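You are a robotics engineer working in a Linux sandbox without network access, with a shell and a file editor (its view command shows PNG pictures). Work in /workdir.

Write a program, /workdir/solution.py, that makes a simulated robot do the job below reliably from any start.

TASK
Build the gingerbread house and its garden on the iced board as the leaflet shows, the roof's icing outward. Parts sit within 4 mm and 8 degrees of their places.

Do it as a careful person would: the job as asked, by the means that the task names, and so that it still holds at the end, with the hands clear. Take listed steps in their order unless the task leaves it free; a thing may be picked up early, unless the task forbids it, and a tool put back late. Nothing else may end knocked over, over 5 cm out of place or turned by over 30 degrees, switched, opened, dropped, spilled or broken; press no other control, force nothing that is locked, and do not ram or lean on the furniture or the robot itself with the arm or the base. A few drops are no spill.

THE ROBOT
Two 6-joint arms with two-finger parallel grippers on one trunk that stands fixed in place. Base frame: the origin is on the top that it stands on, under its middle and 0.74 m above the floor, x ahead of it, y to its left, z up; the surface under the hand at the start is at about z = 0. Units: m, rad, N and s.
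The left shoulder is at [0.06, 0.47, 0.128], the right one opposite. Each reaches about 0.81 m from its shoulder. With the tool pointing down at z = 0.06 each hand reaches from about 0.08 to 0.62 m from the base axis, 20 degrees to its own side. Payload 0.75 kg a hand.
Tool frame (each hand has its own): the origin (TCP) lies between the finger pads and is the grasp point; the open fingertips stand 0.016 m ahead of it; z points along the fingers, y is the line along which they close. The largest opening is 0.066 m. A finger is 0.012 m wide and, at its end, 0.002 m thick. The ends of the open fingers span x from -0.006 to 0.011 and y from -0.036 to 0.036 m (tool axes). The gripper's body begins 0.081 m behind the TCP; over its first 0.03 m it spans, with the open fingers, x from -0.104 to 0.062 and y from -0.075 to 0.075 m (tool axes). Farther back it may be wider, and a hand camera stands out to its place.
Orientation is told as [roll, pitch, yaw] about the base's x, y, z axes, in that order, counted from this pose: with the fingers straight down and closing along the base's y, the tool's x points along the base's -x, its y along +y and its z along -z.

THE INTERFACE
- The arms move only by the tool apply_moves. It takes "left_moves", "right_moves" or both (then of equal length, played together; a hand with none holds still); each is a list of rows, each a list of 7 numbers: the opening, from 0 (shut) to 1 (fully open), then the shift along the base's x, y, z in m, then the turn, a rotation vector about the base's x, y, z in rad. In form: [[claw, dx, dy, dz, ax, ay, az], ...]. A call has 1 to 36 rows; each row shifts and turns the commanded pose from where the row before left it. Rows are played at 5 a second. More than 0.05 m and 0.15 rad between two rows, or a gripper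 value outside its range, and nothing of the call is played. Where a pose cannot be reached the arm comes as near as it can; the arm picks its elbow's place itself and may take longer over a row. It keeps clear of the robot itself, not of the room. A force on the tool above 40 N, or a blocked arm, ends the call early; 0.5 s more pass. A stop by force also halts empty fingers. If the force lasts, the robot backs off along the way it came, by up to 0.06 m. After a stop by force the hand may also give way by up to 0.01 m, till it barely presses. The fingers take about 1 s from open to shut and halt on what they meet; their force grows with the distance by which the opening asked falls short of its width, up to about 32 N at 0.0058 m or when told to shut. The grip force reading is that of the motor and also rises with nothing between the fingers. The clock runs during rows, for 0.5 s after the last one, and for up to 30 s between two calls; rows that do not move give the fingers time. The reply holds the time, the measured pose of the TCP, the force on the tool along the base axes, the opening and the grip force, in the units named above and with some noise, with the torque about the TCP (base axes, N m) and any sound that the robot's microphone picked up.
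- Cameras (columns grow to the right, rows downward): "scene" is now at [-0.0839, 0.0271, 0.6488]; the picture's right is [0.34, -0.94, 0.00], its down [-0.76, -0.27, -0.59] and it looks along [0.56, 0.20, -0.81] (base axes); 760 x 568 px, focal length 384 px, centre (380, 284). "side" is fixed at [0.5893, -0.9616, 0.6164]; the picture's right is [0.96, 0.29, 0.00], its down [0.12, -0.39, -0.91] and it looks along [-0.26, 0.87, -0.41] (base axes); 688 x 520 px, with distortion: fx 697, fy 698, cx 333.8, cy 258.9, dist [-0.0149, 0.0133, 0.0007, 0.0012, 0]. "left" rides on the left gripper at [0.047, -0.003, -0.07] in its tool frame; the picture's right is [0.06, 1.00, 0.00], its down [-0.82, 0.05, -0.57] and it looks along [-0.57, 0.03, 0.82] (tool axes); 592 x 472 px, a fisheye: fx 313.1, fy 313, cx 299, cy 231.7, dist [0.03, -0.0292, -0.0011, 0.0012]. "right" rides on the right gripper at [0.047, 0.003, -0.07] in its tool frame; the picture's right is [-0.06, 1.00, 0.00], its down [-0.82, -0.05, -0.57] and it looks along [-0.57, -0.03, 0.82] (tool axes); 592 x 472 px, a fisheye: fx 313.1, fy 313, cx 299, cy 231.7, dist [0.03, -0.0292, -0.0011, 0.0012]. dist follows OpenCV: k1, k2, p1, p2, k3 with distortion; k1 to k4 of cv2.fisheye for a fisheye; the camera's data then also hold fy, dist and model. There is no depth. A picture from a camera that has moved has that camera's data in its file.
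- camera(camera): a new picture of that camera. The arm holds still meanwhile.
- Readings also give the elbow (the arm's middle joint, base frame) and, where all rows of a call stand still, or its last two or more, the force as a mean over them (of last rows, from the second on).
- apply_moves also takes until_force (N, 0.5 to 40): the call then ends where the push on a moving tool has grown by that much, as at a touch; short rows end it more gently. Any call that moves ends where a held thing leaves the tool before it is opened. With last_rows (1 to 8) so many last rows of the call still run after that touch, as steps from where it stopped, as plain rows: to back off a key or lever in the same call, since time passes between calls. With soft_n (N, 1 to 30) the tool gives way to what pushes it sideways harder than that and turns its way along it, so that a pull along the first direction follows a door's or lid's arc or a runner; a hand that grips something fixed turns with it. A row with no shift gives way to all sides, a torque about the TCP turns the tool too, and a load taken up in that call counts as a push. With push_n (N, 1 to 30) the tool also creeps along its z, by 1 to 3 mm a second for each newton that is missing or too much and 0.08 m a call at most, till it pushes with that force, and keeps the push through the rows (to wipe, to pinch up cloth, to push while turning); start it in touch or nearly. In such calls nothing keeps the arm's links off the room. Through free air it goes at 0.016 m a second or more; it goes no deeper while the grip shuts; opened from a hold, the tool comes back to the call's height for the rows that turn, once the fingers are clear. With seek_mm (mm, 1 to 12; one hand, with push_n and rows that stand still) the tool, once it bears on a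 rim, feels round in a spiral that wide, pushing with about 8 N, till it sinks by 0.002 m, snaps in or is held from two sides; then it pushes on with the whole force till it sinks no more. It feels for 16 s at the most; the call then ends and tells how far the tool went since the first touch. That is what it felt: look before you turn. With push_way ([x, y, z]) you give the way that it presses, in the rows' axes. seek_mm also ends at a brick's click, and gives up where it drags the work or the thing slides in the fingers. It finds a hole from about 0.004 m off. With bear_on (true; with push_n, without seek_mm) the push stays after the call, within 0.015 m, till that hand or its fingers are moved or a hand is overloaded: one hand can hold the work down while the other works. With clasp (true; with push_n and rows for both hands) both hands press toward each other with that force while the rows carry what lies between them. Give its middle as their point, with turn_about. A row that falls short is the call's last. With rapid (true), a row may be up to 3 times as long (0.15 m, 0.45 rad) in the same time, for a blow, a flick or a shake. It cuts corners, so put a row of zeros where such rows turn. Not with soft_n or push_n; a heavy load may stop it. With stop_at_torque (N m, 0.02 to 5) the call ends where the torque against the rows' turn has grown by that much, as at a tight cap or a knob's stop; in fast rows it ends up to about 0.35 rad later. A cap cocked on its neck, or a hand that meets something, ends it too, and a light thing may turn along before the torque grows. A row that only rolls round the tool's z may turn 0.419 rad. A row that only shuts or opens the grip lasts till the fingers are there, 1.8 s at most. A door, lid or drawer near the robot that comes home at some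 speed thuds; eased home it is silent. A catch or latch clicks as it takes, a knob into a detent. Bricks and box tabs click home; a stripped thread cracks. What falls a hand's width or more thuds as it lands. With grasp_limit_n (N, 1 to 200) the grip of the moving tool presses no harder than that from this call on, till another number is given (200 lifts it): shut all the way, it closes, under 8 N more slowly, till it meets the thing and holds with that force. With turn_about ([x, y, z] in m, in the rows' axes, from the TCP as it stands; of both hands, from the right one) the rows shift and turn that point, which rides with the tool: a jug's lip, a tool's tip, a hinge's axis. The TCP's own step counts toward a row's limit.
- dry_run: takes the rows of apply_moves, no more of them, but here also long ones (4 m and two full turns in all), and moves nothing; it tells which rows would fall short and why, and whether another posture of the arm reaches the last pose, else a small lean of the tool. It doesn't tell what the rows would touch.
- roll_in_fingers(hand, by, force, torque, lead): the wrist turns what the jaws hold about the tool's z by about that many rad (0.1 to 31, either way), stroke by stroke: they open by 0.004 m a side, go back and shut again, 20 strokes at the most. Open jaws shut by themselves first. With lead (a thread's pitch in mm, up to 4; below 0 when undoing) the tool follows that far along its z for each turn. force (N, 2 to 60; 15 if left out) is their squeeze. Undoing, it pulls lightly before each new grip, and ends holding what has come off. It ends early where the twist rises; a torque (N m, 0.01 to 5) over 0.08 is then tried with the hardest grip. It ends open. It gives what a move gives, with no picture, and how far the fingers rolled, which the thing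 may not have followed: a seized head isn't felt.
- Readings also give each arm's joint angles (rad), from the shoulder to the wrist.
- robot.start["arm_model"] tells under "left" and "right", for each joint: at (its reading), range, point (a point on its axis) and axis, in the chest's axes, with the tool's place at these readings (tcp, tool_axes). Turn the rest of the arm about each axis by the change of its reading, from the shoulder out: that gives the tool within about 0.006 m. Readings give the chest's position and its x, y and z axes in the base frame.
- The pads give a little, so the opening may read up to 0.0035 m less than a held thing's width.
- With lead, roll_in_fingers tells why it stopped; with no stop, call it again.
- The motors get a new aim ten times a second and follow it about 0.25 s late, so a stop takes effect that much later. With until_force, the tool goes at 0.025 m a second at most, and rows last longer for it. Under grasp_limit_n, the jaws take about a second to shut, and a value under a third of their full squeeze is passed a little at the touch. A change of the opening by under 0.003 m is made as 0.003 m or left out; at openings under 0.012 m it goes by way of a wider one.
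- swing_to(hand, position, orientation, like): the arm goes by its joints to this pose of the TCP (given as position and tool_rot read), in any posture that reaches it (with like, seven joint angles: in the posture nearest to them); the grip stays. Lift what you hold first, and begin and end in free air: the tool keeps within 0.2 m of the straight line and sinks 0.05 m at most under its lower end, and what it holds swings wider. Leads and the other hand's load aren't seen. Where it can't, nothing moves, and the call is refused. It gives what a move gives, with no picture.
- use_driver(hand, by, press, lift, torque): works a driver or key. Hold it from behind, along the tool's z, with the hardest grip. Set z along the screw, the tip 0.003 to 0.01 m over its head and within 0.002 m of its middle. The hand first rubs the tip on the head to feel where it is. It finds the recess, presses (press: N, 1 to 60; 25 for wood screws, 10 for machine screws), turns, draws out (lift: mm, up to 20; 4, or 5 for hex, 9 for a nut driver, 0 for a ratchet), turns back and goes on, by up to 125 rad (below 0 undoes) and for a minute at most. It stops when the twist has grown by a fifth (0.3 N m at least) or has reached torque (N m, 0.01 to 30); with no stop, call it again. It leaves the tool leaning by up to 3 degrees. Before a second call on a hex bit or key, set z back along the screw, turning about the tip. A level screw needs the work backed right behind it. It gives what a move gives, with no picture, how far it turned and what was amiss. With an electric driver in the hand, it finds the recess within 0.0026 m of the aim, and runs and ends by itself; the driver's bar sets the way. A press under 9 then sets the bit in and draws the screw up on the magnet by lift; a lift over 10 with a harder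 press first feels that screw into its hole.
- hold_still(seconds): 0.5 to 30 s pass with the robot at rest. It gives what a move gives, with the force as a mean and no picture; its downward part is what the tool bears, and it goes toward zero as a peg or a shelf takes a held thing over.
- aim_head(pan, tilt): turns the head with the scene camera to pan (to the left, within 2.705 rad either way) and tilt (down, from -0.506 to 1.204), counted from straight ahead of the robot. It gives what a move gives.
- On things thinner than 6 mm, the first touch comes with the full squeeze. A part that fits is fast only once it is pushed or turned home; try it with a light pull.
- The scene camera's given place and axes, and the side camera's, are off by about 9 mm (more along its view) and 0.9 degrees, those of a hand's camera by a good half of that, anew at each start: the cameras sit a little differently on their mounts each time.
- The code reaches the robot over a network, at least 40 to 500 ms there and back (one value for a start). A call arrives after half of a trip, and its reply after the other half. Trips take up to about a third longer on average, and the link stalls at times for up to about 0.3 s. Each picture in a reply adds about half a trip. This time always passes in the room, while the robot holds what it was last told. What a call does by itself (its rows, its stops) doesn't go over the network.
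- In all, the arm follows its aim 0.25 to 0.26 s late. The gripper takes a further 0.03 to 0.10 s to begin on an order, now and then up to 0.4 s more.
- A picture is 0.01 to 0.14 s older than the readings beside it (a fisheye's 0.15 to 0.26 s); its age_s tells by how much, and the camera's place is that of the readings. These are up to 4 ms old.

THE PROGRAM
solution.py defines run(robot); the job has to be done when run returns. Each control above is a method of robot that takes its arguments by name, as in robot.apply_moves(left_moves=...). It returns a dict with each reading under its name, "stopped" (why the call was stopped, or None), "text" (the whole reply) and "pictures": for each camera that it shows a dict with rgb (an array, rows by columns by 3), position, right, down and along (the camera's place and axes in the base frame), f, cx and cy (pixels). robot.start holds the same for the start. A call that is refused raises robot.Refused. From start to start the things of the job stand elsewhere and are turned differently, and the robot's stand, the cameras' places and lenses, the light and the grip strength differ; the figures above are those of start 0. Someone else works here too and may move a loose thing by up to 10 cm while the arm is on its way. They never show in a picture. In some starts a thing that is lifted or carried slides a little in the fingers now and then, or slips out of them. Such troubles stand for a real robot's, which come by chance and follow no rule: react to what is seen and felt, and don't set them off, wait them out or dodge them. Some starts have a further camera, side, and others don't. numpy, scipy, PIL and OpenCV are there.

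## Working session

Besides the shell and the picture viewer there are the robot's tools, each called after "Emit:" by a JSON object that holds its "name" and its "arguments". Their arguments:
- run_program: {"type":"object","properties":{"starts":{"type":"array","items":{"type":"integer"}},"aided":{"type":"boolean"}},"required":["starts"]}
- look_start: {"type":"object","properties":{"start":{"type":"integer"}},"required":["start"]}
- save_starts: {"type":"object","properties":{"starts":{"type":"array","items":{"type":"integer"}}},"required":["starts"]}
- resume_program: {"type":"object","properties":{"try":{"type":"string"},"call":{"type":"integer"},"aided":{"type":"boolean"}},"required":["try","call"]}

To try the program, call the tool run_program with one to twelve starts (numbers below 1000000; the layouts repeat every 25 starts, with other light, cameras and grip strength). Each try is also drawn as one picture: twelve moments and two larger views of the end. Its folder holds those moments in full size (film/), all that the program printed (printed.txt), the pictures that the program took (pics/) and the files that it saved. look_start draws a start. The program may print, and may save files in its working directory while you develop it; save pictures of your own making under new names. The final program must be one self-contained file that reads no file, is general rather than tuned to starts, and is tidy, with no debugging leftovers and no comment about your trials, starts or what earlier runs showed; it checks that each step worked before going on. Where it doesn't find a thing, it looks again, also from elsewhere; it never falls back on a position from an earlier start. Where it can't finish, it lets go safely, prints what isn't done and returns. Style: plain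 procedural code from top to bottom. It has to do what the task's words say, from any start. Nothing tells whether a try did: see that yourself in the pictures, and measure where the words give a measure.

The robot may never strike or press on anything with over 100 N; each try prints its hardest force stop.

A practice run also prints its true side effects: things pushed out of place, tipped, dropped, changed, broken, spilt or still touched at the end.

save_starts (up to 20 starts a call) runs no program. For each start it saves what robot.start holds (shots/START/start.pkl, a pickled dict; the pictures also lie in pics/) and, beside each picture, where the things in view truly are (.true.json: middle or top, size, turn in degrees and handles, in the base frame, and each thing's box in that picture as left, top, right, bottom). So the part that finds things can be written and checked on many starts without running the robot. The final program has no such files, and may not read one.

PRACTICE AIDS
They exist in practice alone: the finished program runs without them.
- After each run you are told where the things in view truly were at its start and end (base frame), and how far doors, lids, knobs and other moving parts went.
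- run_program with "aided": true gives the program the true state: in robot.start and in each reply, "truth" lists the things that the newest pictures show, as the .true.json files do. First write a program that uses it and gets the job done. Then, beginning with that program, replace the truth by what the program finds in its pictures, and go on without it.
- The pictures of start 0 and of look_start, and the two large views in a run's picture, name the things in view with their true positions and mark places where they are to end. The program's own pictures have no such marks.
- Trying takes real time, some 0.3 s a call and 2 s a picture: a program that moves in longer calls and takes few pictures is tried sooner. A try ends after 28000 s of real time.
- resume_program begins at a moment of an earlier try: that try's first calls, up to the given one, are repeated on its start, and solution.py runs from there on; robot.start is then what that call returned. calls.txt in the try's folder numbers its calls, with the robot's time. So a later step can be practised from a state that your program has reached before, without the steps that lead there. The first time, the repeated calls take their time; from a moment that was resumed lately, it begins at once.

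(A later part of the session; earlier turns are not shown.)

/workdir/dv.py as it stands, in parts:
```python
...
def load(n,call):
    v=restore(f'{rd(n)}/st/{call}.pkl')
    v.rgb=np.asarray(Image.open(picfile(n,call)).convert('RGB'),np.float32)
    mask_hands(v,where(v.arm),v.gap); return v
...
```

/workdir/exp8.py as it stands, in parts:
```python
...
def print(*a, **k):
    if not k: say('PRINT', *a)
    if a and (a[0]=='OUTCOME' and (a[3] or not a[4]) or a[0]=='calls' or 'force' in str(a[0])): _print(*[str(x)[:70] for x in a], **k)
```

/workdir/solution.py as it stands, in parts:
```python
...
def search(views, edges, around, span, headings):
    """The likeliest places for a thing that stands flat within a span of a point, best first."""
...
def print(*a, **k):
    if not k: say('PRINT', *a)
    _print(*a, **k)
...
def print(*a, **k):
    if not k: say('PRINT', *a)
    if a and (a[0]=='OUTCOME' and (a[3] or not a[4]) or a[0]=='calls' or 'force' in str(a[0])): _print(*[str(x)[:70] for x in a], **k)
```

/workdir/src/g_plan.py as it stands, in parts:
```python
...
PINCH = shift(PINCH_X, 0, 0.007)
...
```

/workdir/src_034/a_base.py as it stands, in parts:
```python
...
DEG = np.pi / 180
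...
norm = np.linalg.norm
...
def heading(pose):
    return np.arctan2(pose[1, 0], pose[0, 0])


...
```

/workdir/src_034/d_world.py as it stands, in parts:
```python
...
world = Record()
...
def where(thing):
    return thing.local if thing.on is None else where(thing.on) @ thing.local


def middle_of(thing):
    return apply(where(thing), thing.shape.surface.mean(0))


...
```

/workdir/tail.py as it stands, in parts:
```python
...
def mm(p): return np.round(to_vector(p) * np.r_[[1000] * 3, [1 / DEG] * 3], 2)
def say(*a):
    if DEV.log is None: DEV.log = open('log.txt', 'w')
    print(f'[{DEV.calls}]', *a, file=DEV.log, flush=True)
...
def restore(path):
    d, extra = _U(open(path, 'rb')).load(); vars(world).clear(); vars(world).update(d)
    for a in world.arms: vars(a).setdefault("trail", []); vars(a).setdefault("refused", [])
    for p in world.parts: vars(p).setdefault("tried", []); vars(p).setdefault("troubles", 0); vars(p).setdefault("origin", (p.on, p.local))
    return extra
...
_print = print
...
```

Emit:
{"name": "run_program", "arguments": {"starts": [74612,138,8723,8206,9000,1205,244,346,447,649,1510,115]}}

```text
start 74612: the program ran to its end; ended at 977 s after 430 calls; force stops 0; side effects: none; picture: runs/040_start74612/film.png
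truly, at the start (base frame, m): iced house board middle [0.255, 0.132, 0.008], turned -7.0 degrees; gingerbread side wall middle [0.251, 0.435, 0.048], turned -111.0 degrees; gingerbread roof panel middle [0.325, 0.406, 0.05], turned -111.0 degrees; gingerbread door gable middle [0.4, 0.377, 0.07], turned -111.0 degrees; lower tree half middle [0.308, -0.108, 0.042], turned -65.0 degrees; pointed tree half middle [0.349, -0.089, 0.051], turned -65.0 degrees; gingerbread side wall middle [0.288, 0.42, 0.048], turned -111.0 degrees; gingerbread roof panel middle [0.362, 0.391, 0.05], turned -111.0 degrees; gingerbread window gable middle [0.437, 0.362, 0.07], turned -111.0 degrees; lower tree half middle [0.344, -0.184, 0.042], turned -65.0 degrees; pointed tree half middle [0.385, -0.165, 0.051], turned -65.0 degrees; gingerbread man middle [0.267, -0.125, 0.047], turned -65.0 degrees; gingerbread fence middle [0.3, -0.197, 0.034], turned -65.0 degrees; lollipop middle [0.406, 0.117, 0.009], turned 177.0 degrees; lollipop middle [0.477, 0.047, 0.009], turned 27.0 degrees; striped candy stick middle [0.24, -0.186, 0.03], turned -65.0 degrees
truly, at the end (base frame, m): iced house board middle [0.253, 0.133, 0.008], turned -7.0 degrees; gingerbread side wall middle [0.215, 0.169, 0.048], turned 83.0 degrees; gingerbread roof panel middle [0.225, 0.167, 0.114], turned -97.0 degrees; gingerbread door gable middle [0.253, 0.12, 0.078], turned -7.0 degrees; lower tree half middle [0.149, 0.165, 0.037], turned -7.0 degrees; pointed tree half middle [0.349, -0.089, 0.051], turned -65.0 degrees; gingerbread side wall middle [0.3, 0.159, 0.048], turned 83.0 degrees; gingerbread roof panel middle [0.362, 0.391, 0.05], turned -111.0 degrees; gingerbread window gable middle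 [0.263, 0.206, 0.078], turned 173.0 degrees; lower tree half middle [0.343, -0.184, 0.042], turned -65.0 degrees; pointed tree half middle [0.384, -0.165, 0.051], turned -65.0 degrees; gingerbread man middle [0.267, -0.125, 0.047], turned -65.0 degrees; gingerbread fence middle [0.3, 0.052, 0.03], turned -7.0 degrees; lollipop middle [0.176, -0.036, 0.009], turned -117.0 degrees; lollipop middle [0.477, 0.047, 0.009], turned 27.0 degrees; striped candy stick middle [0.24, -0.186, 0.03], turned -65.0 degrees
OUTCOME 1 side wall dropped True
OUTCOME 4 roof panel dropped True
OUTCOME 7 lower tree half dropped True
OUTCOME 12 fence dropped True
calls 430 real 1157 cpu 139 sim 977.1

start 138: the program ran to its end; ended at 1055 s after 491 calls; force stops 0; side effects: none; picture: runs/040_start138/film.png
truly, at the start (base frame, m): iced house board middle [0.173, 0.163, 0.008], turned 93.0 degrees; gingerbread side wall middle [0.201, 0.424, 0.048], turned -91.0 degrees; gingerbread roof panel middle [0.281, 0.422, 0.05], turned -91.0 degrees; gingerbread door gable middle [0.361, 0.42, 0.07], turned -91.0 degrees; lower tree half middle [0.257, -0.1, 0.042], turned -80.0 degrees; pointed tree half middle [0.302, -0.092, 0.051], turned -80.0 degrees; gingerbread side wall middle [0.241, 0.423, 0.048], turned -91.0 degrees; gingerbread roof panel middle [0.321, 0.421, 0.05], turned -91.0 degrees; gingerbread window gable middle [0.401, 0.419, 0.07], turned -91.0 degrees; lower tree half middle [0.272, -0.183, 0.042], turned -80.0 degrees; pointed tree half middle [0.317, -0.175, 0.051], turned -80.0 degrees; gingerbread man middle [0.213, -0.106, 0.047], turned -80.0 degrees; gingerbread fence middle [0.227, -0.185, 0.034], turned -80.0 degrees; lollipop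 middle [0.398, 0.017, 0.009], turned 111.0 degrees; lollipop middle [0.324, 0.071, 0.009], turned -176.0 degrees; striped candy stick middle [0.171, -0.158, 0.03], turned -80.0 degrees
truly, at the end (base frame, m): iced house board middle [0.173, 0.163, 0.008], turned 93.0 degrees; gingerbread side wall middle [0.143, 0.117, 0.048], turned 3.0 degrees; gingerbread roof panel middle [0.143, 0.128, 0.114], turned 3.0 degrees; gingerbread door gable middle [0.184, 0.164, 0.078], turned 93.0 degrees; lower tree half middle [0.158, 0.054, 0.037], turned -87.0 degrees; pointed tree half middle [0.302, -0.092, 0.051], turned -80.0 degrees; gingerbread side wall middle [0.139, 0.203, 0.048], turned -177.0 degrees; gingerbread roof panel middle [0.32, 0.421, 0.05], turned -91.0 degrees; gingerbread window gable middle [0.099, 0.159, 0.078], turned 93.0 degrees; lower tree half middle [0.272, -0.183, 0.042], turned -80.0 degrees; pointed tree half middle [0.317, -0.175, 0.051], turned -80.0 degrees; gingerbread man middle [0.213, -0.105, 0.047], turned -80.0 degrees; gingerbread fence middle [0.244, 0.226, 0.03], turned -86.0 degrees; lollipop middle [0.398, 0.017, 0.009], turned 111.0 degrees; lollipop middle [0.324, 0.071, 0.009], turned -176.0 degrees; striped candy stick middle [0.171, -0.158, 0.03], turned -80.0 degrees
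OUTCOME 2 door gable dropped True
OUTCOME 4 roof panel dropped True
OUTCOME 7 lower tree half dropped True
OUTCOME 12 fence dropped True
calls 491 real 1264 cpu 144 sim 1055.3

start 8723: the program ran to its end; ended at 2093 s after 842 calls; force stops 0; side effects: none; picture: runs/040_start8723/film.png
truly, at the start (base frame, m): iced house board middle [0.193, 0.172, 0.008], turned 90.0 degrees; gingerbread side wall middle [0.254, 0.485, 0.048], turned -112.0 degrees; gingerbread roof panel middle [0.329, 0.455, 0.05], turned -112.0 degrees; gingerbread door gable middle [0.403, 0.426, 0.07], turned -112.0 degrees; lower tree half middle [0.293, -0.036, 0.042], turned -86.0 degrees; pointed tree half middle [0.338, -0.033, 0.051], turned -86.0 degrees; gingerbread side wall middle [0.292, 0.47, 0.048], turned -112.0 degrees; gingerbread roof panel middle [0.366, 0.44, 0.05], turned -112.0 degrees; gingerbread window gable middle [0.44, 0.411, 0.07], turned -112.0 degrees; lower tree half middle [0.299, -0.12, 0.042], turned -86.0 degrees; pointed tree half middle [0.344, -0.116, 0.051], turned -86.0 degrees; gingerbread man middle [0.248, -0.037, 0.047], turned -86.0 degrees; gingerbread fence middle [0.254, -0.117, 0.034], turned -86.0 degrees; lollipop middle [0.194, -0.218, 0.009], turned -99.0 degrees; lollipop middle [0.437, 0.196, 0.009], turned -44.0 degrees; striped candy stick middle [0.201, -0.085, 0.03], turned -86.0 degrees
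truly, at the end (base frame, m): iced house board middle [0.193, 0.172, 0.008], turned 90.0 degrees; gingerbread side wall middle [0.161, 0.129, 0.048], turned 0.0 degrees; gingerbread roof panel middle [0.347, 0.449, 0.052], turned -110.0 degrees; gingerbread door gable middle [0.204, 0.171, 0.078], turned -89.0 degrees; lower tree half middle [0.174, 0.064, 0.037], turned -90.0 degrees; pointed tree half middle [0.332, 0.035, 0.025], turned 95.0 degrees; gingerbread side wall middle [0.16, 0.215, 0.048], turned 0.0 degrees; gingerbread roof panel middle [0.375, 0.441, 0.05], turned -110.0 degrees; gingerbread window gable middle [0.118, 0.171, 0.078], turned -89.0 degrees; lower tree half middle [0.299, -0.12, 0.042], turned -86.0 degrees; pointed tree half middle [0.344, -0.117, 0.051], turned -86.0 degrees; gingerbread man middle [0.248, -0.038, 0.047], turned -86.0 degrees; gingerbread fence middle [0.266, 0.23, 0.03], turned -90.0 degrees; lollipop middle [0.194, -0.218, 0.009], turned -99.0 degrees; lollipop middle [0.437, 0.196, 0.009], turned -44.0 degrees; striped candy stick middle [0.201, -0.085, 0.03], turned -86.0 degrees
OUTCOME 2 door gable dropped True
OUTCOME 4 roof panel dropped False
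OUTCOME 9 pointed tree half dropped False
OUTCOME 12 fence dropped True
calls 842 real 2177 cpu 388 sim 2092.4

start 8206: the program ran to its end; ended at 812 s after 365 calls; force stops 0; side effects: none; picture: runs/040_start8206/film.png
truly, at the start (base frame, m): iced house board middle [0.241, 0.242, 0.008], turned -179.0 degrees; gingerbread side wall middle [0.262, 0.487, 0.048], turned -81.0 degrees; gingerbread roof panel middle [0.341, 0.5, 0.05], turned -81.0 degrees; gingerbread door gable middle [0.42, 0.513, 0.07], turned -81.0 degrees; lower tree half middle [0.268, -0.057, 0.042], turned -78.0 degrees; pointed tree half middle [0.311, -0.048, 0.051], turned -78.0 degrees; gingerbread side wall middle [0.301, 0.493, 0.048], turned -81.0 degrees; gingerbread roof panel middle [0.38, 0.506, 0.05], turned -81.0 degrees; gingerbread window gable middle [0.459, 0.519, 0.07], turned -81.0 degrees; lower tree half middle [0.285, -0.139, 0.042], turned -78.0 degrees; pointed tree half middle [0.329, -0.13, 0.051], turned -78.0 degrees; gingerbread man middle [0.223, -0.065, 0.047], turned -78.0 degrees; gingerbread fence middle [0.24, -0.143, 0.034], turned -78.0 degrees; lollipop middle [0.482, 0.278, 0.009], turned -53.0 degrees; lollipop middle [0.154, 0.052, 0.009], turned -44.0 degrees; striped candy stick middle [0.184, -0.119, 0.03], turned -78.0 degrees
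truly, at the end (base frame, m): iced house board middle [0.241, 0.242, 0.008], turned -179.0 degrees; gingerbread side wall middle [0.285, 0.21, 0.048], turned 91.0 degrees; gingerbread roof panel middle [0.275, 0.211, 0.115], turned 91.0 degrees; gingerbread door gable middle [0.241, 0.252, 0.078], turned 1.0 degrees; lower tree half middle [0.349, 0.224, 0.037], turned -178.0 degrees; pointed tree half middle [0.311, -0.048, 0.051], turned -78.0 degrees; gingerbread side wall middle [0.198, 0.209, 0.048], turned -89.0 degrees; gingerbread roof panel middle [0.378, 0.506, 0.05], turned -81.0 degrees; gingerbread window gable middle [0.243, 0.167, 0.078], turned -179.0 degrees; lower tree half middle [0.285, -0.14, 0.042], turned -78.0 degrees; pointed tree half middle [0.329, -0.13, 0.051], turned -78.0 degrees; gingerbread man middle [0.296, 0.319, 0.043], turned -179.0 degrees; gingerbread fence middle [0.24, -0.143, 0.034], turned -78.0 degrees; lollipop middle [0.482, 0.278, 0.009], turned -53.0 degrees; lollipop middle [0.154, 0.052, 0.009], turned -44.0 degrees; striped candy stick middle [0.183, -0.119, 0.03], turned -78.0 degrees
OUTCOME 0 side wall dropped True
OUTCOME 4 roof panel dropped True
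OUTCOME 7 lower tree half dropped True
OUTCOME 11 gingerbread man dropped True
calls 365 real 918 cpu 112 sim 812.1

start 9000: the program ran to its end; ended at 1048 s after 420 calls; force stops 0; side effects: gb foot1 broken; picture: runs/040_start9000/film.png
truly, at the start (base frame, m): iced house board middle [0.227, 0.148, 0.008], turned 93.0 degrees; gingerbread side wall middle [0.245, 0.432, 0.048], turned -83.0 degrees; gingerbread roof panel middle [0.325, 0.442, 0.05], turned -83.0 degrees; gingerbread door gable middle [0.404, 0.452, 0.07], turned -83.0 degrees; lower tree half middle [0.341, -0.083, 0.042], turned -91.0 degrees; pointed tree half middle [0.386, -0.083, 0.051], turned -91.0 degrees; gingerbread side wall middle [0.285, 0.437, 0.048], turned -83.0 degrees; gingerbread roof panel middle [0.364, 0.447, 0.05], turned -83.0 degrees; gingerbread window gable middle [0.444, 0.458, 0.07], turned -83.0 degrees; lower tree half middle [0.34, -0.167, 0.042], turned -91.0 degrees; pointed tree half middle [0.385, -0.167, 0.051], turned -91.0 degrees; gingerbread man middle [0.296, -0.08, 0.047], turned -91.0 degrees; gingerbread fence middle [0.295, -0.16, 0.034], turned -91.0 degrees; lollipop middle [0.382, 0.071, 0.009], turned 118.0 degrees; lollipop middle [0.494, -0.142, 0.009], turned 35.0 degrees; striped candy stick middle [0.246, -0.124, 0.03], turned -91.0 degrees
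truly, at the end (base frame, m): iced house board middle [0.227, 0.148, 0.008], turned 93.0 degrees; gingerbread side wall middle [0.198, 0.103, 0.048], turned 3.0 degrees; gingerbread roof panel middle [0.197, 0.113, 0.114], turned 3.0 degrees; gingerbread door gable middle [0.238, 0.149, 0.078], turned 93.0 degrees; lower tree half middle [0.338, -0.081, 0.042], turned -92.0 degrees; pointed tree half middle [0.386, -0.084, 0.051], turned -90.0 degrees; gingerbread side wall middle [0.194, 0.189, 0.048], turned -177.0 degrees; gingerbread roof panel middle [0.364, 0.447, 0.05], turned -83.0 degrees; gingerbread window gable middle [0.153, 0.144, 0.078], turned 92.0 degrees; lower tree half middle [0.32, -0.17, 0.023], turned -90.0 degrees; pointed tree half middle [0.396, -0.168, 0.05], turned -90.0 degrees; gingerbread man middle [0.297, -0.082, 0.047], turned -91.0 degrees; gingerbread fence middle [0.364, -0.122, 0.028], turned -50.0 degrees; lollipop middle [0.382, 0.071, 0.009], turned 118.0 degrees; lollipop middle [0.494, -0.142, 0.009], turned 35.0 degrees; striped candy stick middle [0.246, -0.125, 0.03], turned -90.0 degrees
OUTCOME 1 side wall dropped True
OUTCOME 4 roof panel dropped True
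OUTCOME 8 lower tree half dropped False
OUTCOME 12 fence dropped False
calls 420 real 1174 cpu 186 sim 1047.7

start 1205: the program ran to its end; ended at 1558 s after 648 calls; force stops 0; side effects: none; picture: runs/040_start1205/film.png
truly, at the start (base frame, m): iced house board middle [0.303, 0.161, 0.008], turned -86.0 degrees; gingerbread side wall middle [0.236, 0.464, 0.048], turned -93.0 degrees; gingerbread roof panel middle [0.316, 0.46, 0.05], turned -93.0 degrees; gingerbread door gable middle [0.396, 0.457, 0.07], turned -93.0 degrees; lower tree half middle [0.291, -0.119, 0.042], turned -68.0 degrees; pointed tree half middle [0.332, -0.102, 0.051], turned -68.0 degrees; gingerbread side wall middle [0.276, 0.462, 0.048], turned -93.0 degrees; gingerbread roof panel middle [0.356, 0.458, 0.05], turned -93.0 degrees; gingerbread window gable middle [0.436, 0.455, 0.07], turned -93.0 degrees; lower tree half middle [0.323, -0.197, 0.042], turned -68.0 degrees; pointed tree half middle [0.365, -0.18, 0.051], turned -68.0 degrees; gingerbread man middle [0.248, -0.135, 0.047], turned -68.0 degrees; gingerbread fence middle [0.279, -0.209, 0.034], turned -68.0 degrees; lollipop middle [0.457, -0.188, 0.009], turned 12.0 degrees; lollipop middle [0.437, 0.042, 0.009], turned 144.0 degrees; striped candy stick middle [0.219, -0.195, 0.03], turned -68.0 degrees
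truly, at the end (base frame, m): iced house board middle [0.303, 0.16, 0.008], turned -86.0 degrees; gingerbread side wall middle [0.331, 0.206, 0.048], turned 4.0 degrees; gingerbread roof panel middle [0.345, 0.459, 0.059], turned -93.0 degrees; gingerbread door gable middle [0.291, 0.159, 0.078], turned -86.0 degrees; lower tree half middle [0.315, 0.269, 0.037], turned -86.0 degrees; pointed tree half middle [0.315, 0.269, 0.054], turned 4.0 degrees; gingerbread side wall middle [0.338, 0.12, 0.048], turned 5.0 degrees; gingerbread roof panel middle [0.361, 0.458, 0.05], turned -93.0 degrees; gingerbread window gable middle [0.378, 0.166, 0.078], turned 94.0 degrees; lower tree half middle [0.323, -0.197, 0.042], turned -67.0 degrees; pointed tree half middle [0.364, -0.18, 0.051], turned -68.0 degrees; gingerbread man middle [0.258, -0.159, 0.046], turned -69.0 degrees; gingerbread fence middle [0.279, -0.211, 0.034], turned -67.0 degrees; lollipop middle [0.457, -0.188, 0.009], turned 12.0 degrees; lollipop middle [0.437, 0.042, 0.009], turned 144.0 degrees; striped candy stick middle [0.219, -0.195, 0.03], turned -67.0 degrees
OUTCOME 2 door gable dropped True
OUTCOME 4 roof panel dropped False
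OUTCOME 9 pointed tree half dropped True
OUTCOME 11 gingerbread man dropped False
calls 648 real 1718 cpu 313 sim 1557.4

start 244: the program ran to its end; ended at 954 s after 464 calls; force stops 0; side effects: none; picture: runs/040_start244/film.png
truly, at the start (base frame, m): iced house board middle [0.359, 0.143, 0.008], turned -88.0 degrees; gingerbread side wall middle [0.209, 0.466, 0.048], turned -101.0 degrees; gingerbread roof panel middle [0.288, 0.45, 0.05], turned -101.0 degrees; gingerbread door gable middle [0.366, 0.435, 0.07], turned -101.0 degrees; lower tree half middle [0.322, -0.104, 0.042], turned -101.0 degrees; pointed tree half middle [0.366, -0.112, 0.051], turned -101.0 degrees; gingerbread side wall middle [0.249, 0.458, 0.048], turned -101.0 degrees; gingerbread roof panel middle [0.327, 0.443, 0.05], turned -101.0 degrees; gingerbread window gable middle [0.406, 0.428, 0.07], turned -101.0 degrees; lower tree half middle [0.306, -0.186, 0.042], turned -101.0 degrees; pointed tree half middle [0.351, -0.195, 0.051], turned -101.0 degrees; gingerbread man middle [0.278, -0.094, 0.047], turned -101.0 degrees; gingerbread fence middle [0.263, -0.172, 0.034], turned -101.0 degrees; lollipop middle [0.148, -0.141, 0.009], turned -2.0 degrees; lollipop middle [0.445, -0.203, 0.009], turned 161.0 degrees; striped candy stick middle [0.221, -0.128, 0.03], turned -101.0 degrees
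truly, at the end (base frame, m): iced house board middle [0.359, 0.143, 0.008], turned -88.0 degrees; gingerbread side wall middle [0.389, 0.187, 0.048], turned -177.0 degrees; gingerbread roof panel middle [0.388, 0.177, 0.114], turned -178.0 degrees; gingerbread door gable middle [0.348, 0.143, 0.078], turned -88.0 degrees; lower tree half middle [0.322, -0.104, 0.042], turned -101.0 degrees; pointed tree half middle [0.366, -0.112, 0.051], turned -101.0 degrees; gingerbread side wall middle [0.392, 0.102, 0.048], turned -178.0 degrees; gingerbread roof panel middle [0.327, 0.443, 0.05], turned -101.0 degrees; gingerbread window gable middle [0.433, 0.145, 0.078], turned -88.0 degrees; lower tree half middle [0.382, 0.036, 0.037], turned 92.0 degrees; pointed tree half middle [0.383, 0.037, 0.054], turned 2.0 degrees; gingerbread man middle [0.281, 0.197, 0.043], turned -88.0 degrees; gingerbread fence middle [0.263, -0.172, 0.034], turned -101.0 degrees; lollipop middle [0.148, -0.141, 0.009], turned -2.0 degrees; lollipop middle [0.445, -0.203, 0.009], turned 161.0 degrees; striped candy stick middle [0.221, -0.128, 0.03], turned -101.0 degrees
OUTCOME 0 side wall dropped True
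OUTCOME 4 roof panel dropped True
OUTCOME 10 pointed tree half dropped True
OUTCOME 11 gingerbread man dropped True
calls 464 real 1174 cpu 135 sim 953.9

start 346: the program ran to its end; ended at 1123 s after 488 calls; force stops 0; side effects: gb man broken; picture: runs/040_start346/film.png
truly, at the start (base frame, m): iced house board middle [0.283, 0.221, 0.008], turned -90.0 degrees; gingerbread side wall middle [0.214, 0.465, 0.048], turned -92.0 degrees; gingerbread roof panel middle [0.294, 0.463, 0.05], turned -92.0 degrees; gingerbread door gable middle [0.374, 0.46, 0.07], turned -92.0 degrees; lower tree half middle [0.316, -0.034, 0.042], turned -86.0 degrees; pointed tree half middle [0.361, -0.031, 0.051], turned -86.0 degrees; gingerbread side wall middle [0.254, 0.464, 0.048], turned -92.0 degrees; gingerbread roof panel middle [0.334, 0.461, 0.05], turned -92.0 degrees; gingerbread window gable middle [0.414, 0.459, 0.07], turned -92.0 degrees; lower tree half middle [0.322, -0.118, 0.042], turned -86.0 degrees; pointed tree half middle [0.367, -0.115, 0.051], turned -86.0 degrees; gingerbread man middle [0.271, -0.035, 0.047], turned -86.0 degrees; gingerbread fence middle [0.276, -0.115, 0.034], turned -86.0 degrees; lollipop middle [0.16, -0.07, 0.009], turned 168.0 degrees; lollipop middle [0.456, 0.162, 0.009], turned -78.0 degrees; striped candy stick middle [0.224, -0.082, 0.03], turned -86.0 degrees
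truly, at the end (base frame, m): iced house board middle [0.283, 0.221, 0.008], turned -90.0 degrees; gingerbread side wall middle [0.316, 0.263, 0.048], turned 0.0 degrees; gingerbread roof panel middle [0.315, 0.253, 0.114], turned -180.0 degrees; gingerbread door gable middle [0.272, 0.22, 0.078], turned 90.0 degrees; lower tree half middle [0.316, -0.035, 0.042], turned -86.0 degrees; pointed tree half middle [0.361, -0.032, 0.051], turned -86.0 degrees; gingerbread side wall middle [0.316, 0.177, 0.048], turned 0.0 degrees; gingerbread roof panel middle [0.339, 0.461, 0.05], turned -92.0 degrees; gingerbread window gable middle [0.358, 0.22, 0.078], turned 90.0 degrees; lower tree half middle [0.301, 0.115, 0.037], turned -90.0 degrees; pointed tree half middle [0.301, 0.114, 0.054], turned 180.0 degrees; gingerbread man middle [0.265, -0.033, 0.023], turned -53.0 degrees; gingerbread fence middle [0.277, -0.116, 0.034], turned -86.0 degrees; lollipop middle [0.16, -0.07, 0.009], turned 168.0 degrees; lollipop middle [0.456, 0.162, 0.009], turned -78.0 degrees; striped candy stick middle [0.224, -0.083, 0.03], turned -87.0 degrees
OUTCOME 3 window gable dropped True
OUTCOME 4 roof panel dropped True
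OUTCOME 10 pointed tree half dropped True
OUTCOME 11 gingerbread man dropped False
calls 488 real 1341 cpu 184 sim 1123.3

start 447: the program ran to its end; ended at 1182 s after 524 calls; force stops 0; side effects: none; picture: runs/040_start447/film.png
truly, at the start (base frame, m): iced house board middle [0.342, 0.205, 0.008], turned 86.0 degrees; gingerbread side wall middle [0.198, 0.446, 0.048], turned -83.0 degrees; gingerbread roof panel middle [0.278, 0.455, 0.05], turned -83.0 degrees; gingerbread door gable middle [0.357, 0.464, 0.07], turned -83.0 degrees; lower tree half middle [0.306, -0.025, 0.042], turned -90.0 degrees; pointed tree half middle [0.351, -0.025, 0.051], turned -90.0 degrees; gingerbread side wall middle [0.238, 0.45, 0.048], turned -83.0 degrees; gingerbread roof panel middle [0.317, 0.46, 0.05], turned -83.0 degrees; gingerbread window gable middle [0.397, 0.469, 0.07], turned -83.0 degrees; lower tree half middle [0.306, -0.109, 0.042], turned -90.0 degrees; pointed tree half middle [0.351, -0.109, 0.051], turned -90.0 degrees; gingerbread man middle [0.26, -0.023, 0.047], turned -90.0 degrees; gingerbread fence middle [0.261, -0.103, 0.034], turned -90.0 degrees; lollipop middle [0.192, 0.066, 0.009], turned 162.0 degrees; lollipop middle [0.341, -0.17, 0.009], turned -82.0 degrees; striped candy stick middle [0.211, -0.067, 0.03], turned -90.0 degrees
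truly, at the end (base frame, m): iced house board middle [0.342, 0.205, 0.008], turned 86.0 degrees; gingerbread side wall middle [0.307, 0.164, 0.048], turned -4.0 degrees; gingerbread roof panel middle [0.299, 0.471, 0.053], turned -85.0 degrees; gingerbread door gable middle [0.352, 0.203, 0.078], turned 86.0 degrees; lower tree half middle [0.313, -0.028, 0.041], turned -90.0 degrees; pointed tree half middle [0.35, -0.026, 0.051], turned -90.0 degrees; gingerbread side wall middle [0.313, 0.249, 0.048], turned 176.0 degrees; gingerbread roof panel middle [0.322, 0.47, 0.05], turned -85.0 degrees; gingerbread window gable middle [0.267, 0.21, 0.078], turned -94.0 degrees; lower tree half middle [0.33, 0.312, 0.037], turned -94.0 degrees; pointed tree half middle [0.33, 0.313, 0.054], turned 176.0 degrees; gingerbread man middle [0.411, 0.142, 0.043], turned 87.0 degrees; gingerbread fence middle [0.261, -0.104, 0.034], turned -90.0 degrees; lollipop middle [0.192, 0.066, 0.009], turned 162.0 degrees; lollipop middle [0.341, -0.17, 0.009], turned -82.0 degrees; striped candy stick middle [0.211, -0.069, 0.03], turned -90.0 degrees
OUTCOME 1 side wall dropped True
OUTCOME 4 roof panel dropped False
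OUTCOME 10 pointed tree half dropped True
OUTCOME 11 gingerbread man dropped True
calls 524 real 1432 cpu 188 sim 1181.5

start 649: the program ran to its end; ended at 1749 s after 712 calls; force stops 0; side effects: none; picture: runs/040_start649/film.png
truly, at the start (base frame, m): iced house board middle [0.266, 0.199, 0.008], turned -87.0 degrees; gingerbread side wall middle [0.21, 0.44, 0.048], turned -73.0 degrees; gingerbread roof panel middle [0.287, 0.464, 0.05], turned -73.0 degrees; gingerbread door gable middle [0.363, 0.488, 0.07], turned -73.0 degrees; lower tree half middle [0.298, -0.039, 0.042], turned -102.0 degrees; pointed tree half middle [0.342, -0.048, 0.051], turned -102.0 degrees; gingerbread side wall middle [0.249, 0.452, 0.048], turned -73.0 degrees; gingerbread roof panel middle [0.325, 0.476, 0.05], turned -73.0 degrees; gingerbread window gable middle [0.401, 0.5, 0.07], turned -73.0 degrees; lower tree half middle [0.28, -0.121, 0.042], turned -102.0 degrees; pointed tree half middle [0.325, -0.13, 0.051], turned -102.0 degrees; gingerbread man middle [0.254, -0.028, 0.047], turned -102.0 degrees; gingerbread fence middle [0.238, -0.106, 0.034], turned -102.0 degrees; lollipop middle [0.434, 0.095, 0.009], turned 171.0 degrees; lollipop middle [0.126, 0.031, 0.009], turned -4.0 degrees; striped candy stick middle [0.196, -0.06, 0.03], turned -102.0 degrees
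truly, at the end (base frame, m): iced house board middle [0.266, 0.199, 0.008], turned -87.0 degrees; gingerbread side wall middle [0.296, 0.244, 0.048], turned -177.0 degrees; gingerbread roof panel middle [0.295, 0.234, 0.115], turned -177.0 degrees; gingerbread door gable middle [0.256, 0.198, 0.078], turned 93.0 degrees; lower tree half middle [0.298, -0.039, 0.042], turned -102.0 degrees; pointed tree half middle [0.342, -0.048, 0.051], turned -102.0 degrees; gingerbread side wall middle [0.301, 0.158, 0.048], turned 3.0 degrees; gingerbread roof panel middle [0.319, 0.474, 0.05], turned -72.0 degrees; gingerbread window gable middle [0.342, 0.203, 0.078], turned -87.0 degrees; lower tree half middle [0.292, 0.094, 0.037], turned 92.0 degrees; pointed tree half middle [0.325, -0.13, 0.051], turned -102.0 degrees; gingerbread man middle [0.269, 0.031, 0.025], turned 66.0 degrees; gingerbread fence middle [0.238, -0.106, 0.034], turned -102.0 degrees; lollipop middle [0.434, 0.095, 0.009], turned 171.0 degrees; lollipop middle [0.126, 0.031, 0.009], turned -4.0 degrees; striped candy stick middle [0.196, -0.06, 0.03], turned -102.0 degrees
OUTCOME 3 window gable dropped True
OUTCOME 4 roof panel dropped True
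OUTCOME 8 lower tree half dropped True
OUTCOME 11 gingerbread man dropped False
calls 712 real 1870 cpu 320 sim 1748.5

start 1510: the program ran to its end; ended at 874 s after 286 calls; force stops 0; side effects: none; picture: runs/040_start1510/film.png
truly, at the start (base frame, m): iced house board middle [0.302, 0.171, 0.008], turned 12.0 degrees; gingerbread side wall middle [0.201, 0.437, 0.048], turned -100.0 degrees; gingerbread roof panel middle [0.279, 0.423, 0.05], turned -100.0 degrees; gingerbread door gable middle [0.358, 0.409, 0.07], turned -100.0 degrees; lower tree half middle [0.261, -0.106, 0.042], turned -85.0 degrees; pointed tree half middle [0.306, -0.102, 0.051], turned -85.0 degrees; gingerbread side wall middle [0.24, 0.43, 0.048], turned -100.0 degrees; gingerbread roof panel middle [0.319, 0.416, 0.05], turned -100.0 degrees; gingerbread window gable middle [0.398, 0.403, 0.07], turned -100.0 degrees; lower tree half middle [0.267, -0.19, 0.042], turned -85.0 degrees; pointed tree half middle [0.312, -0.186, 0.051], turned -85.0 degrees; gingerbread man middle [0.216, -0.108, 0.047], turned -85.0 degrees; gingerbread fence middle [0.222, -0.187, 0.034], turned -85.0 degrees; lollipop middle [0.494, -0.078, 0.009], turned 23.0 degrees; lollipop middle [0.517, -0.214, 0.009], turned 161.0 degrees; striped candy stick middle [0.169, -0.155, 0.03], turned -85.0 degrees
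truly, at the end (base frame, m): iced house board middle [0.302, 0.171, 0.008], turned 12.0 degrees; gingerbread side wall middle [0.254, 0.192, 0.048], turned 102.0 degrees; gingerbread roof panel middle [0.285, 0.422, 0.05], turned -100.0 degrees; gingerbread door gable middle [0.358, 0.409, 0.07], turned -100.0 degrees; lower tree half middle [0.192, 0.168, 0.037], turned -168.0 degrees; pointed tree half middle [0.305, -0.102, 0.051], turned -85.0 degrees; gingerbread side wall middle [0.261, 0.425, 0.049], turned -100.0 degrees; gingerbread roof panel middle [0.319, 0.416, 0.05], turned -100.0 degrees; gingerbread window gable middle [0.398, 0.403, 0.07], turned -100.0 degrees; lower tree half middle [0.267, -0.189, 0.042], turned -85.0 degrees; pointed tree half middle [0.312, -0.186, 0.051], turned -85.0 degrees; gingerbread man middle [0.215, -0.107, 0.047], turned -85.0 degrees; gingerbread fence middle [0.23, -0.187, 0.023], turned -86.0 degrees; lollipop middle [0.494, -0.078, 0.009], turned 23.0 degrees; lollipop middle [0.517, -0.214, 0.009], turned 161.0 degrees; striped candy stick middle [0.169, -0.155, 0.03], turned -85.0 degrees
OUTCOME 1 side wall dropped False
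OUTCOME 7 lower tree half dropped True
OUTCOME 12 fence dropped False
calls 286 real 937 cpu 146 sim 873.7

start 115: the program ran to its end; ended at 1411 s after 610 calls; force stops 0; side effects: gb tip1 broken; picture: runs/040_start115/film.png
truly, at the start (base frame, m): iced house board middle [0.338, 0.135, 0.008], turned -89.0 degrees; gingerbread side wall middle [0.221, 0.408, 0.048], turned -95.0 degrees; gingerbread roof panel middle [0.3, 0.402, 0.05], turned -95.0 degrees; gingerbread door gable middle [0.38, 0.395, 0.07], turned -95.0 degrees; lower tree half middle [0.322, -0.082, 0.042], turned -93.0 degrees; pointed tree half middle [0.367, -0.085, 0.051], turned -93.0 degrees; gingerbread side wall middle [0.26, 0.405, 0.048], turned -95.0 degrees; gingerbread roof panel middle [0.34, 0.399, 0.05], turned -95.0 degrees; gingerbread window gable middle [0.42, 0.392, 0.07], turned -95.0 degrees; lower tree half middle [0.318, -0.166, 0.042], turned -93.0 degrees; pointed tree half middle [0.363, -0.168, 0.051], turned -93.0 degrees; gingerbread man middle [0.278, -0.078, 0.047], turned -93.0 degrees; gingerbread fence middle [0.274, -0.158, 0.034], turned -93.0 degrees; lollipop middle [0.169, -0.025, 0.009], turned 9.0 degrees; lollipop middle [0.393, -0.251, 0.009], turned -72.0 degrees; striped candy stick middle [0.226, -0.12, 0.03], turned -93.0 degrees
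truly, at the end (base frame, m): iced house board middle [0.338, 0.135, 0.008], turned -89.0 degrees; gingerbread side wall middle [0.369, 0.178, 0.048], turned -179.0 degrees; gingerbread roof panel middle [0.37, 0.167, 0.114], turned -179.0 degrees; gingerbread door gable middle [0.413, 0.134, 0.078], turned 91.0 degrees; lower tree half middle [0.322, -0.082, 0.042], turned -93.0 degrees; pointed tree half middle [0.367, -0.085, 0.051], turned -93.0 degrees; gingerbread side wall middle [0.37, 0.092, 0.048], turned 1.0 degrees; gingerbread roof panel middle [0.338, 0.399, 0.05], turned -95.0 degrees; gingerbread window gable middle [0.326, 0.133, 0.078], turned -89.0 degrees; lower tree half middle [0.36, 0.029, 0.037], turned 91.0 degrees; pointed tree half middle [0.329, -0.156, 0.023], turned -92.0 degrees; gingerbread man middle [0.277, -0.078, 0.047], turned -93.0 degrees; gingerbread fence middle [0.26, -0.161, 0.023], turned -79.0 degrees; lollipop middle [0.169, -0.025, 0.009], turned 9.0 degrees; lollipop middle [0.134, -0.137, 0.009], turned -34.0 degrees; striped candy stick middle [0.225, -0.119, 0.03], turned -93.0 degrees
OUTCOME 2 door gable dropped True
OUTCOME 4 roof panel dropped True
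OUTCOME 10 pointed tree half dropped False
OUTCOME 12 fence dropped False
calls 610 real 1571 cpu 228 sim 1411.2
```

```bash
cd /workdir && cp final_033.py solution.py; cat > ev.py <<'E'
import sys,re
# ev.py RUN name : events after the drop of a part
d='runs/'+sys.argv[1]; on=False; n=0
for l in open(d+'/log.txt'):
    if 'DROP '+sys.argv[2] in l: on=True
    if on and re.search(r'CK|FALLEN|PRINT|closed|DROP|REPLY|INSERT'+('|'+sys.argv[4] if len(sys.argv)>4 else ''),l):
        print(l.rstrip()[:175]); n+=1
        if 'OUTCOME' in l or n>int(sys.argv[3]): break
E
python3 ev.py 040_start115 door 45 'sight.*gable'; echo; python3 ev.py 040_start115 pointed 25;  echo; python3 ev.py 040_start346 ginger 25; echo; python3 ev.py 040_start9000 lower 25
```

```text
(no output)
```

```bash
cd /workdir && grep -h "DROP" runs/040_start115/log.txt; grep -n "=== CK\|FALLEN\|PRINT\|DROP" runs/040_start115/log.txt | cut -c1-170 | head -60
```

```text
(no output)
```

```bash
cd /workdir && ls runs/040_start115 | head; wc runs/040_start115/log.txt; head -5 runs/040_start115/log.txt; ls runs/040_start115/ck; grep -n "def say" -A3 tail.py
```

```text
calls.txt
ck
film
film.png
log.txt
moves.pkl
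pics
printed.txt
solution.py
st
0 0 0 runs/040_start115/log.txt
108.pkl
134.pkl
146.pkl
170.pkl
181.pkl
212.pkl
220.pkl
233.pkl
242.pkl
268.pkl
281.pkl
283.pkl
292.pkl
315.pkl
327.pkl
350.pkl
374.pkl
388.pkl
402.pkl
415.pkl
421.pkl
431.pkl
44.pkl
451.pkl
464.pkl
471.pkl
483.pkl
497.pkl
507.pkl
516.pkl
526.pkl
537.pkl
548.pkl
557.pkl
566.pkl
57.pkl
579.pkl
589.pkl
598.pkl
62.pkl
72.pkl
97.pkl
8:def say(*a):
9-    if DEV.log is None: DEV.log = open('log.txt', 'w')
10-    print(f'[{DEV.calls}]', *a, file=DEV.log, flush=True)
11-SHAPES = {k: v for k, v in list(globals().items()) if isinstance(v, Record) and hasattr(v, 'edges')}
```

```bash
cd /workdir && python3 - <<'E'
s=open('/workdir/exp8.py').read()
s=s.replace("    if not k: say('PRINT', *a)\n","    if k: return _print(*a, **k)\n    say('PRINT', *a)\n")
open('/workdir/exp8.py','w').write(s)
E
cat > tl3.py <<'E'
from dv import *
# tl3.py RUN from to : changes of the parts' states between pictures
run=sys.argv[1]; a,b=int(sys.argv[2]),int(sys.argv[3]); last={}
np.set_printoptions(precision=0)
items=sorted([(int(os.path.basename(f)[:-4]),f) for f in glob.glob(f'runs/{run}/st/*.pkl')+glob.glob(f'runs/{run}/ck/*.pkl')])
for c,f in items:
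    if not a<=c<=b: continue
    restore(f)
    for k,p in enumerate(world.parts):
        P=where(p); st=(p.on.name if p.on else '-',p.lost,p.troubles,P[2,3]<-.5)
        m=middle_of(p)*1000
        if k in last and (last[k][0]!=st or (p.on not in world.arms and norm(m-last[k][1])>5)):
            print(c,f.split('/')[2],k,p.name,*st[:3],m,'tilt %.0f'%(np.arccos(np.clip(P[2,2],-1,1))/DEG),'hd %.0f'%(heading(P)/DEG), ('grip',mm(p.grip.pose@PINCH)[[0,2]],p.grip.width) if p.on in world.arms else '')
            last[k]=(st,m)
        last.setdefault(k,(st,m))
E
python3 tl3.py 040_start115 130 610 | cut -c1-150
```

```text
133 st 1 side wall board False 0 [362.  90.  49.] tilt 0 hd -179 
146 ck 2 door gable rack True 1 [370. 393.  61.] tilt 0 hd -95 
156 st 2 door gable - True 1 [ 369.  392. -948.] tilt 0 hd -95 
158 st 2 door gable - True 1 [420. 390.  69.] tilt 10 hd -96 
160 st 2 door gable - True 1 [417. 390.  62.] tilt 9 hd -95 
162 st 2 door gable - False 1 [417. 390.  62.] tilt 10 hd -95 
181 ck 2 door gable left False 1 [420. 395. 158.] tilt 10 hd 86 ('grip', array([ -0., 112.]), 0.006)
211 st 2 door gable board False 1 [318. 134.  68.] tilt 0 hd 91 
212 ck 2 door gable board False 0 [317. 134.  69.] tilt 0 hd 91 
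212 st 2 door gable board False 1 [318. 133.  68.] tilt 0 hd 91 
214 st 2 door gable board False 0 [317. 134.  69.] tilt 0 hd 91 
220 ck 3 window gable rack True 1 [410. 392.  59.] tilt 0 hd 85 
220 st 3 window gable rack False 0 [410. 392.  59.] tilt 0 hd 85 
221 st 3 window gable rack True 1 [410. 392.  59.] tilt 0 hd 85 
229 st 3 window gable - True 1 [ 410.  393. -950.] tilt 0 hd 85 
231 st 3 window gable - True 1 [385. 393.  62.] tilt 18 hd 85 
233 ck 3 window gable - False 1 [383. 394.  62.] tilt 18 hd 85 
233 st 3 window gable - True 1 [384. 394.  62.] tilt 18 hd 85 
234 st 3 window gable - False 1 [383. 393.  62.] tilt 18 hd -95 
242 ck 3 window gable left False 1 [385. 395. 161.] tilt 18 hd -94 ('grip', array([  1., 110.]), 0.006)
267 st 3 window gable board False 1 [404. 135.  66.] tilt 0 hd 91 
268 ck 3 window gable board False 0 [404. 134.  66.] tilt 0 hd 91 
268 st 3 window gable board False 1 [404. 135.  67.] tilt 0 hd 91 
270 st 3 window gable board False 0 [404. 134.  66.] tilt 0 hd 91 
281 ck 4 roof panel rack True 1 [290. 400.  50.] tilt 0 hd -95 
283 ck 4 roof panel rack False 1 [290. 401.  50.] tilt 0 hd -95 
283 st 4 roof panel rack True 1 [290. 400.  50.] tilt 0 hd -95 
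284 st 4 roof panel rack False 1 [290. 401.  50.] tilt 0 hd -95 
292 ck 4 roof panel left False 1 [289. 403. 150.] tilt 0 hd -95 ('grip', array([ 1., 72.]), 0.006)
312 st 4 roof panel board False 1 [360. 167. 115.] tilt 45 hd -179 
315 ck 4 roof panel board False 0 [360. 165. 114.] tilt 45 hd -179 
315 st 4 roof panel board False 1 [360. 165. 114.] tilt 45 hd -179 
317 st 4 roof panel board False 0 [360. 165. 114.] tilt 45 hd -179 
327 ck 8 lower tree half right False 0 [ 312. -167.  140.] tilt 0 hd -93 ('grip', array([-1., 32.]), 0.006)
350 ck 8 lower tree half right False 1 [353.  27. 147.] tilt 1 hd 91 ('grip', array([-1., 32.]), 0.006)
373 st 8 lower tree half board False 1 [351.  26.  36.] tilt 0 hd 91 
374 ck 8 lower tree half board False 0 [352.  27.  36.] tilt 0 hd 91 
374 st 8 lower tree half board False 1 [352.  27.  36.] tilt 1 hd 91 
376 st 8 lower tree half board False 0 [352.  27.  36.] tilt 0 hd 91 
388 ck 10 pointed tree half tray True 1 [ 355. -171.   42.] tilt 0 hd -93 
398 st 10 pointed tree half - True 1 [ 355. -170. -970.] tilt 0 hd -93 
400 st 10 pointed tree half - True 1 [ 327. -169.   26.] tilt 91 hd -93 
402 ck 10 pointed tree half - False 1 [ 327. -167.   22.] tilt 90 hd -93 
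402 st 10 pointed tree half - True 1 [ 327. -167.   22.] tilt 90 hd -93 
404 st 10 pointed tree half - False 1 [ 327. -167.   22.] tilt 90 hd -93 
415 ck 10 pointed tree half - True 2 [ 327. -167.   22.] tilt 90 hd -93 
417 st 10 pointed tree half - True 2 [ 327. -167. -970.] tilt 0 hd -93 
419 st 10 pointed tree half - True 2 [ 330. -156.   32.] tilt 84 hd -92 
421 ck 10 pointed tree half - False 2 [ 332. -158.   23.] tilt 90 hd -92 
421 st 10 pointed tree half - True 2 [ 332. -157.   23.] tilt 90 hd -92 
423 st 10 pointed tree half - False 2 [ 332. -158.   23.] tilt 90 hd -92 
431 ck 10 pointed tree half - True 3 [ 332. -158.   23.] tilt 90 hd -92 
433 st 10 pointed tree half - True 3 [ 332. -158. -970.] tilt 0 hd -92 
435 st 10 pointed tree half - True 3 [ 330. -157.   25.] tilt 97 hd -89 
445 st 10 pointed tree half - True 3 [ 332. -158. -970.] tilt 0 hd -92 
447 st 10 pointed tree half - True 3 [ 331. -158.   23.] tilt 86 hd -93 
451 ck 10 pointed tree half - False 3 [ 330. -159.   22.] tilt 90 hd -93 
451 st 10 pointed tree half - True 3 [ 330. -159.   22.] tilt 90 hd -93 
453 st 10 pointed tree half - False 3 [ 330. -159.   22.] tilt 90 hd -93 
464 ck 10 pointed tree half - True 8 [ 331. -158.   20.] tilt 85 hd -90 
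466 st 10 pointed tree half - True 8 [ 331. -158. -970.] tilt 0 hd -90 
468 st 10 pointed tree half - True 8 [ 331. -158.   20.] tilt 90 hd -91 
471 ck 10 pointed tree half - True 0 [ 331. -159.   20.] tilt 90 hd -90 
471 st 10 pointed tree half - True 8 [ 331. -157.   20.] tilt 89 hd -89 
472 st 10 pointed tree half - True 0 [ 331. -159.   20.] tilt 90 hd -90 
483 ck 12 fence tray True 1 [ 265. -161.   34.] tilt 0 hd -93 
493 st 12 fence - True 1 [ 265. -161. -979.] tilt 0 hd -93 
495 st 12 fence - True 1 [ 255. -166.   29.] tilt 91 hd -78 
497 ck 12 fence - False 1 [ 253. -164.   23.] tilt 90 hd -79 
497 st 12 fence - True 1 [ 253. -164.   23.] tilt 89 hd -79 
499 st 12 fence - False 1 [ 253. -164.   23.] tilt 90 hd -79 
507 ck 12 fence - False 2 [ 253. -164.   23.] tilt 89 hd -79 
516 ck 12 fence - False 3 [ 253. -164.   23.] tilt 90 hd -78 
526 ck 12 fence - False 4 [ 253. -164.   23.] tilt 90 hd -78 
537 ck 12 fence - False 5 [ 253. -164.   23.] tilt 90 hd -78 
548 ck 12 fence - False 6 [ 253. -164.   23.] tilt 90 hd -78 
557 ck 12 fence - False 7 [ 253. -164.   23.] tilt 90 hd -78 
566 ck 12 fence - False 8 [ 253. -163.   23.] tilt 90 hd -78 
579 ck 12 fence - False 9 [ 253. -163.   22.] tilt 90 hd -78 
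589 ck 12 fence - False 10 [ 253. -163.   22.] tilt 90 hd -79 
598 ck 12 fence - False 11 [ 253. -163.   22.] tilt 90 hd -79 
```

```bash
cd /workdir && cat > sp.py <<'E'
import cv2,numpy as np,sys,glob,os
# sp.py RUN cols scale from to  |  pictures from st/
d='runs/'+sys.argv[1]+'/st/'; cols=int(sys.argv[2]); sc=float(sys.argv[3]); have=sorted(int(os.path.basename(f)[:-4]) for f in glob.glob(d+'*.png'))
cs=[]
for a in sys.argv[4:]:
    lo,hi=(a.split('-')*2)[:2]; cs+=[c for c in have if int(lo)<=c<=int(hi)]
ims=[]
for c in cs:
    im=cv2.resize(cv2.imread(f'{d}{c}.png'),None,fx=sc,fy=sc,interpolation=cv2.INTER_AREA); im=(255*(im/255.)**.8).astype(np.uint8); cv2.putText(im,str(c),(5,25),0,.8,(0,255,255),2); ims.append(im)
while len(ims)%cols: ims.append(ims[0]*0)
cv2.imwrite('v/a.png',np.vstack([np.hstack(ims[i:i+cols]) for i in range(0,len(ims),cols)])); print(cs)
E
cat > mv.py <<'E'
import pickle,sys,numpy as np
np.set_printoptions(precision=1,suppress=True)
for m in pickle.load(open(f'runs/{sys.argv[1]}/moves.pkl','rb')):
    if int(sys.argv[2])<=m[0]<=int(sys.argv[3]): print(m[0],m[1][0],m[2],'F',m[6],'gap',m[7])
E
python3 sp.py 040_start115 4 0.75 400-414 423-430 499-506; python3 mv.py 040_start115 404 431; python3 mv.py 040_start115 499 516
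```

```text
[400, 402, 404, 407, 412, 423, 425, 428, 499, 502, 506]
405 r 34 F [4.4, 5.2, -3.6] gap 0.044
406 r 7 F [8.0, 8.8, -0.1] gap 0.044
408 r 3 F [1.5, 0.8, 4.2] gap 0.044
409 r 5 F [-1.6, -3.1, 13.5] gap 0.0435
410 r 3 F [-2.8, -1.9, 21.1] gap 0.0435
411 r 3 F [-4.8, -3.0, 25.6] gap 0.0435
413 r 2 F [-4.0, -4.2, 20.0] gap 0.0
414 r 3 F [1.4, 1.4, 1.5] gap 0.0442
415 r 6 F [2.1, 1.9, -5.4] gap 0.0442
416 r 11 F [0.6, 1.5, -4.5] gap 0.066
418 r 17 F [-14.3, -7.7, -1.1] gap 0.066
420 r 24 F [7.4, 4.7, -1.1] gap 0.066
422 r 13 F [-3.1, -3.4, 0.2] gap 0.066
424 r 7 F [-6.7, -7.2, -0.4] gap 0.044
426 r 3 F [1.9, 0.9, 4.4] gap 0.044
427 r 5 F [1.2, 0.3, 5.9] gap 0.044
429 r 2 F [-0.1, -0.9, 6.0] gap 0.0262
430 r 3 F [-0.8, 1.2, 4.9] gap 0.0437
431 r 5 F [1.2, 0.8, -5.7] gap 0.044
500 r 21 F [2.6, 7.2, -1.9] gap 0.0545
501 r 7 F [5.1, 8.6, -1.9] gap 0.0545
503 r 3 F [0.5, -0.6, 3.1] gap 0.0545
504 r 3 F [6.0, 9.5, -2.5] gap 0.0545
505 r 5 F [-3.2, -5.3, 26.3] gap 0.0555
507 r 6 F [-0.8, 1.4, -7.2] gap 0.0545
508 r 16 F [2.0, 8.9, -1.5] gap 0.0655
510 r 15 F [-3.4, -6.9, -1.8] gap 0.0545
511 r 7 F [-4.8, -6.2, -0.7] gap 0.0545
513 r 3 F [0.8, -0.4, 4.1] gap 0.0545
514 r 5 F [-0.2, -4.5, 26.3] gap 0.0555
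516 r 6 F [1.2, 1.7, -6.0] gap 0.0545
```

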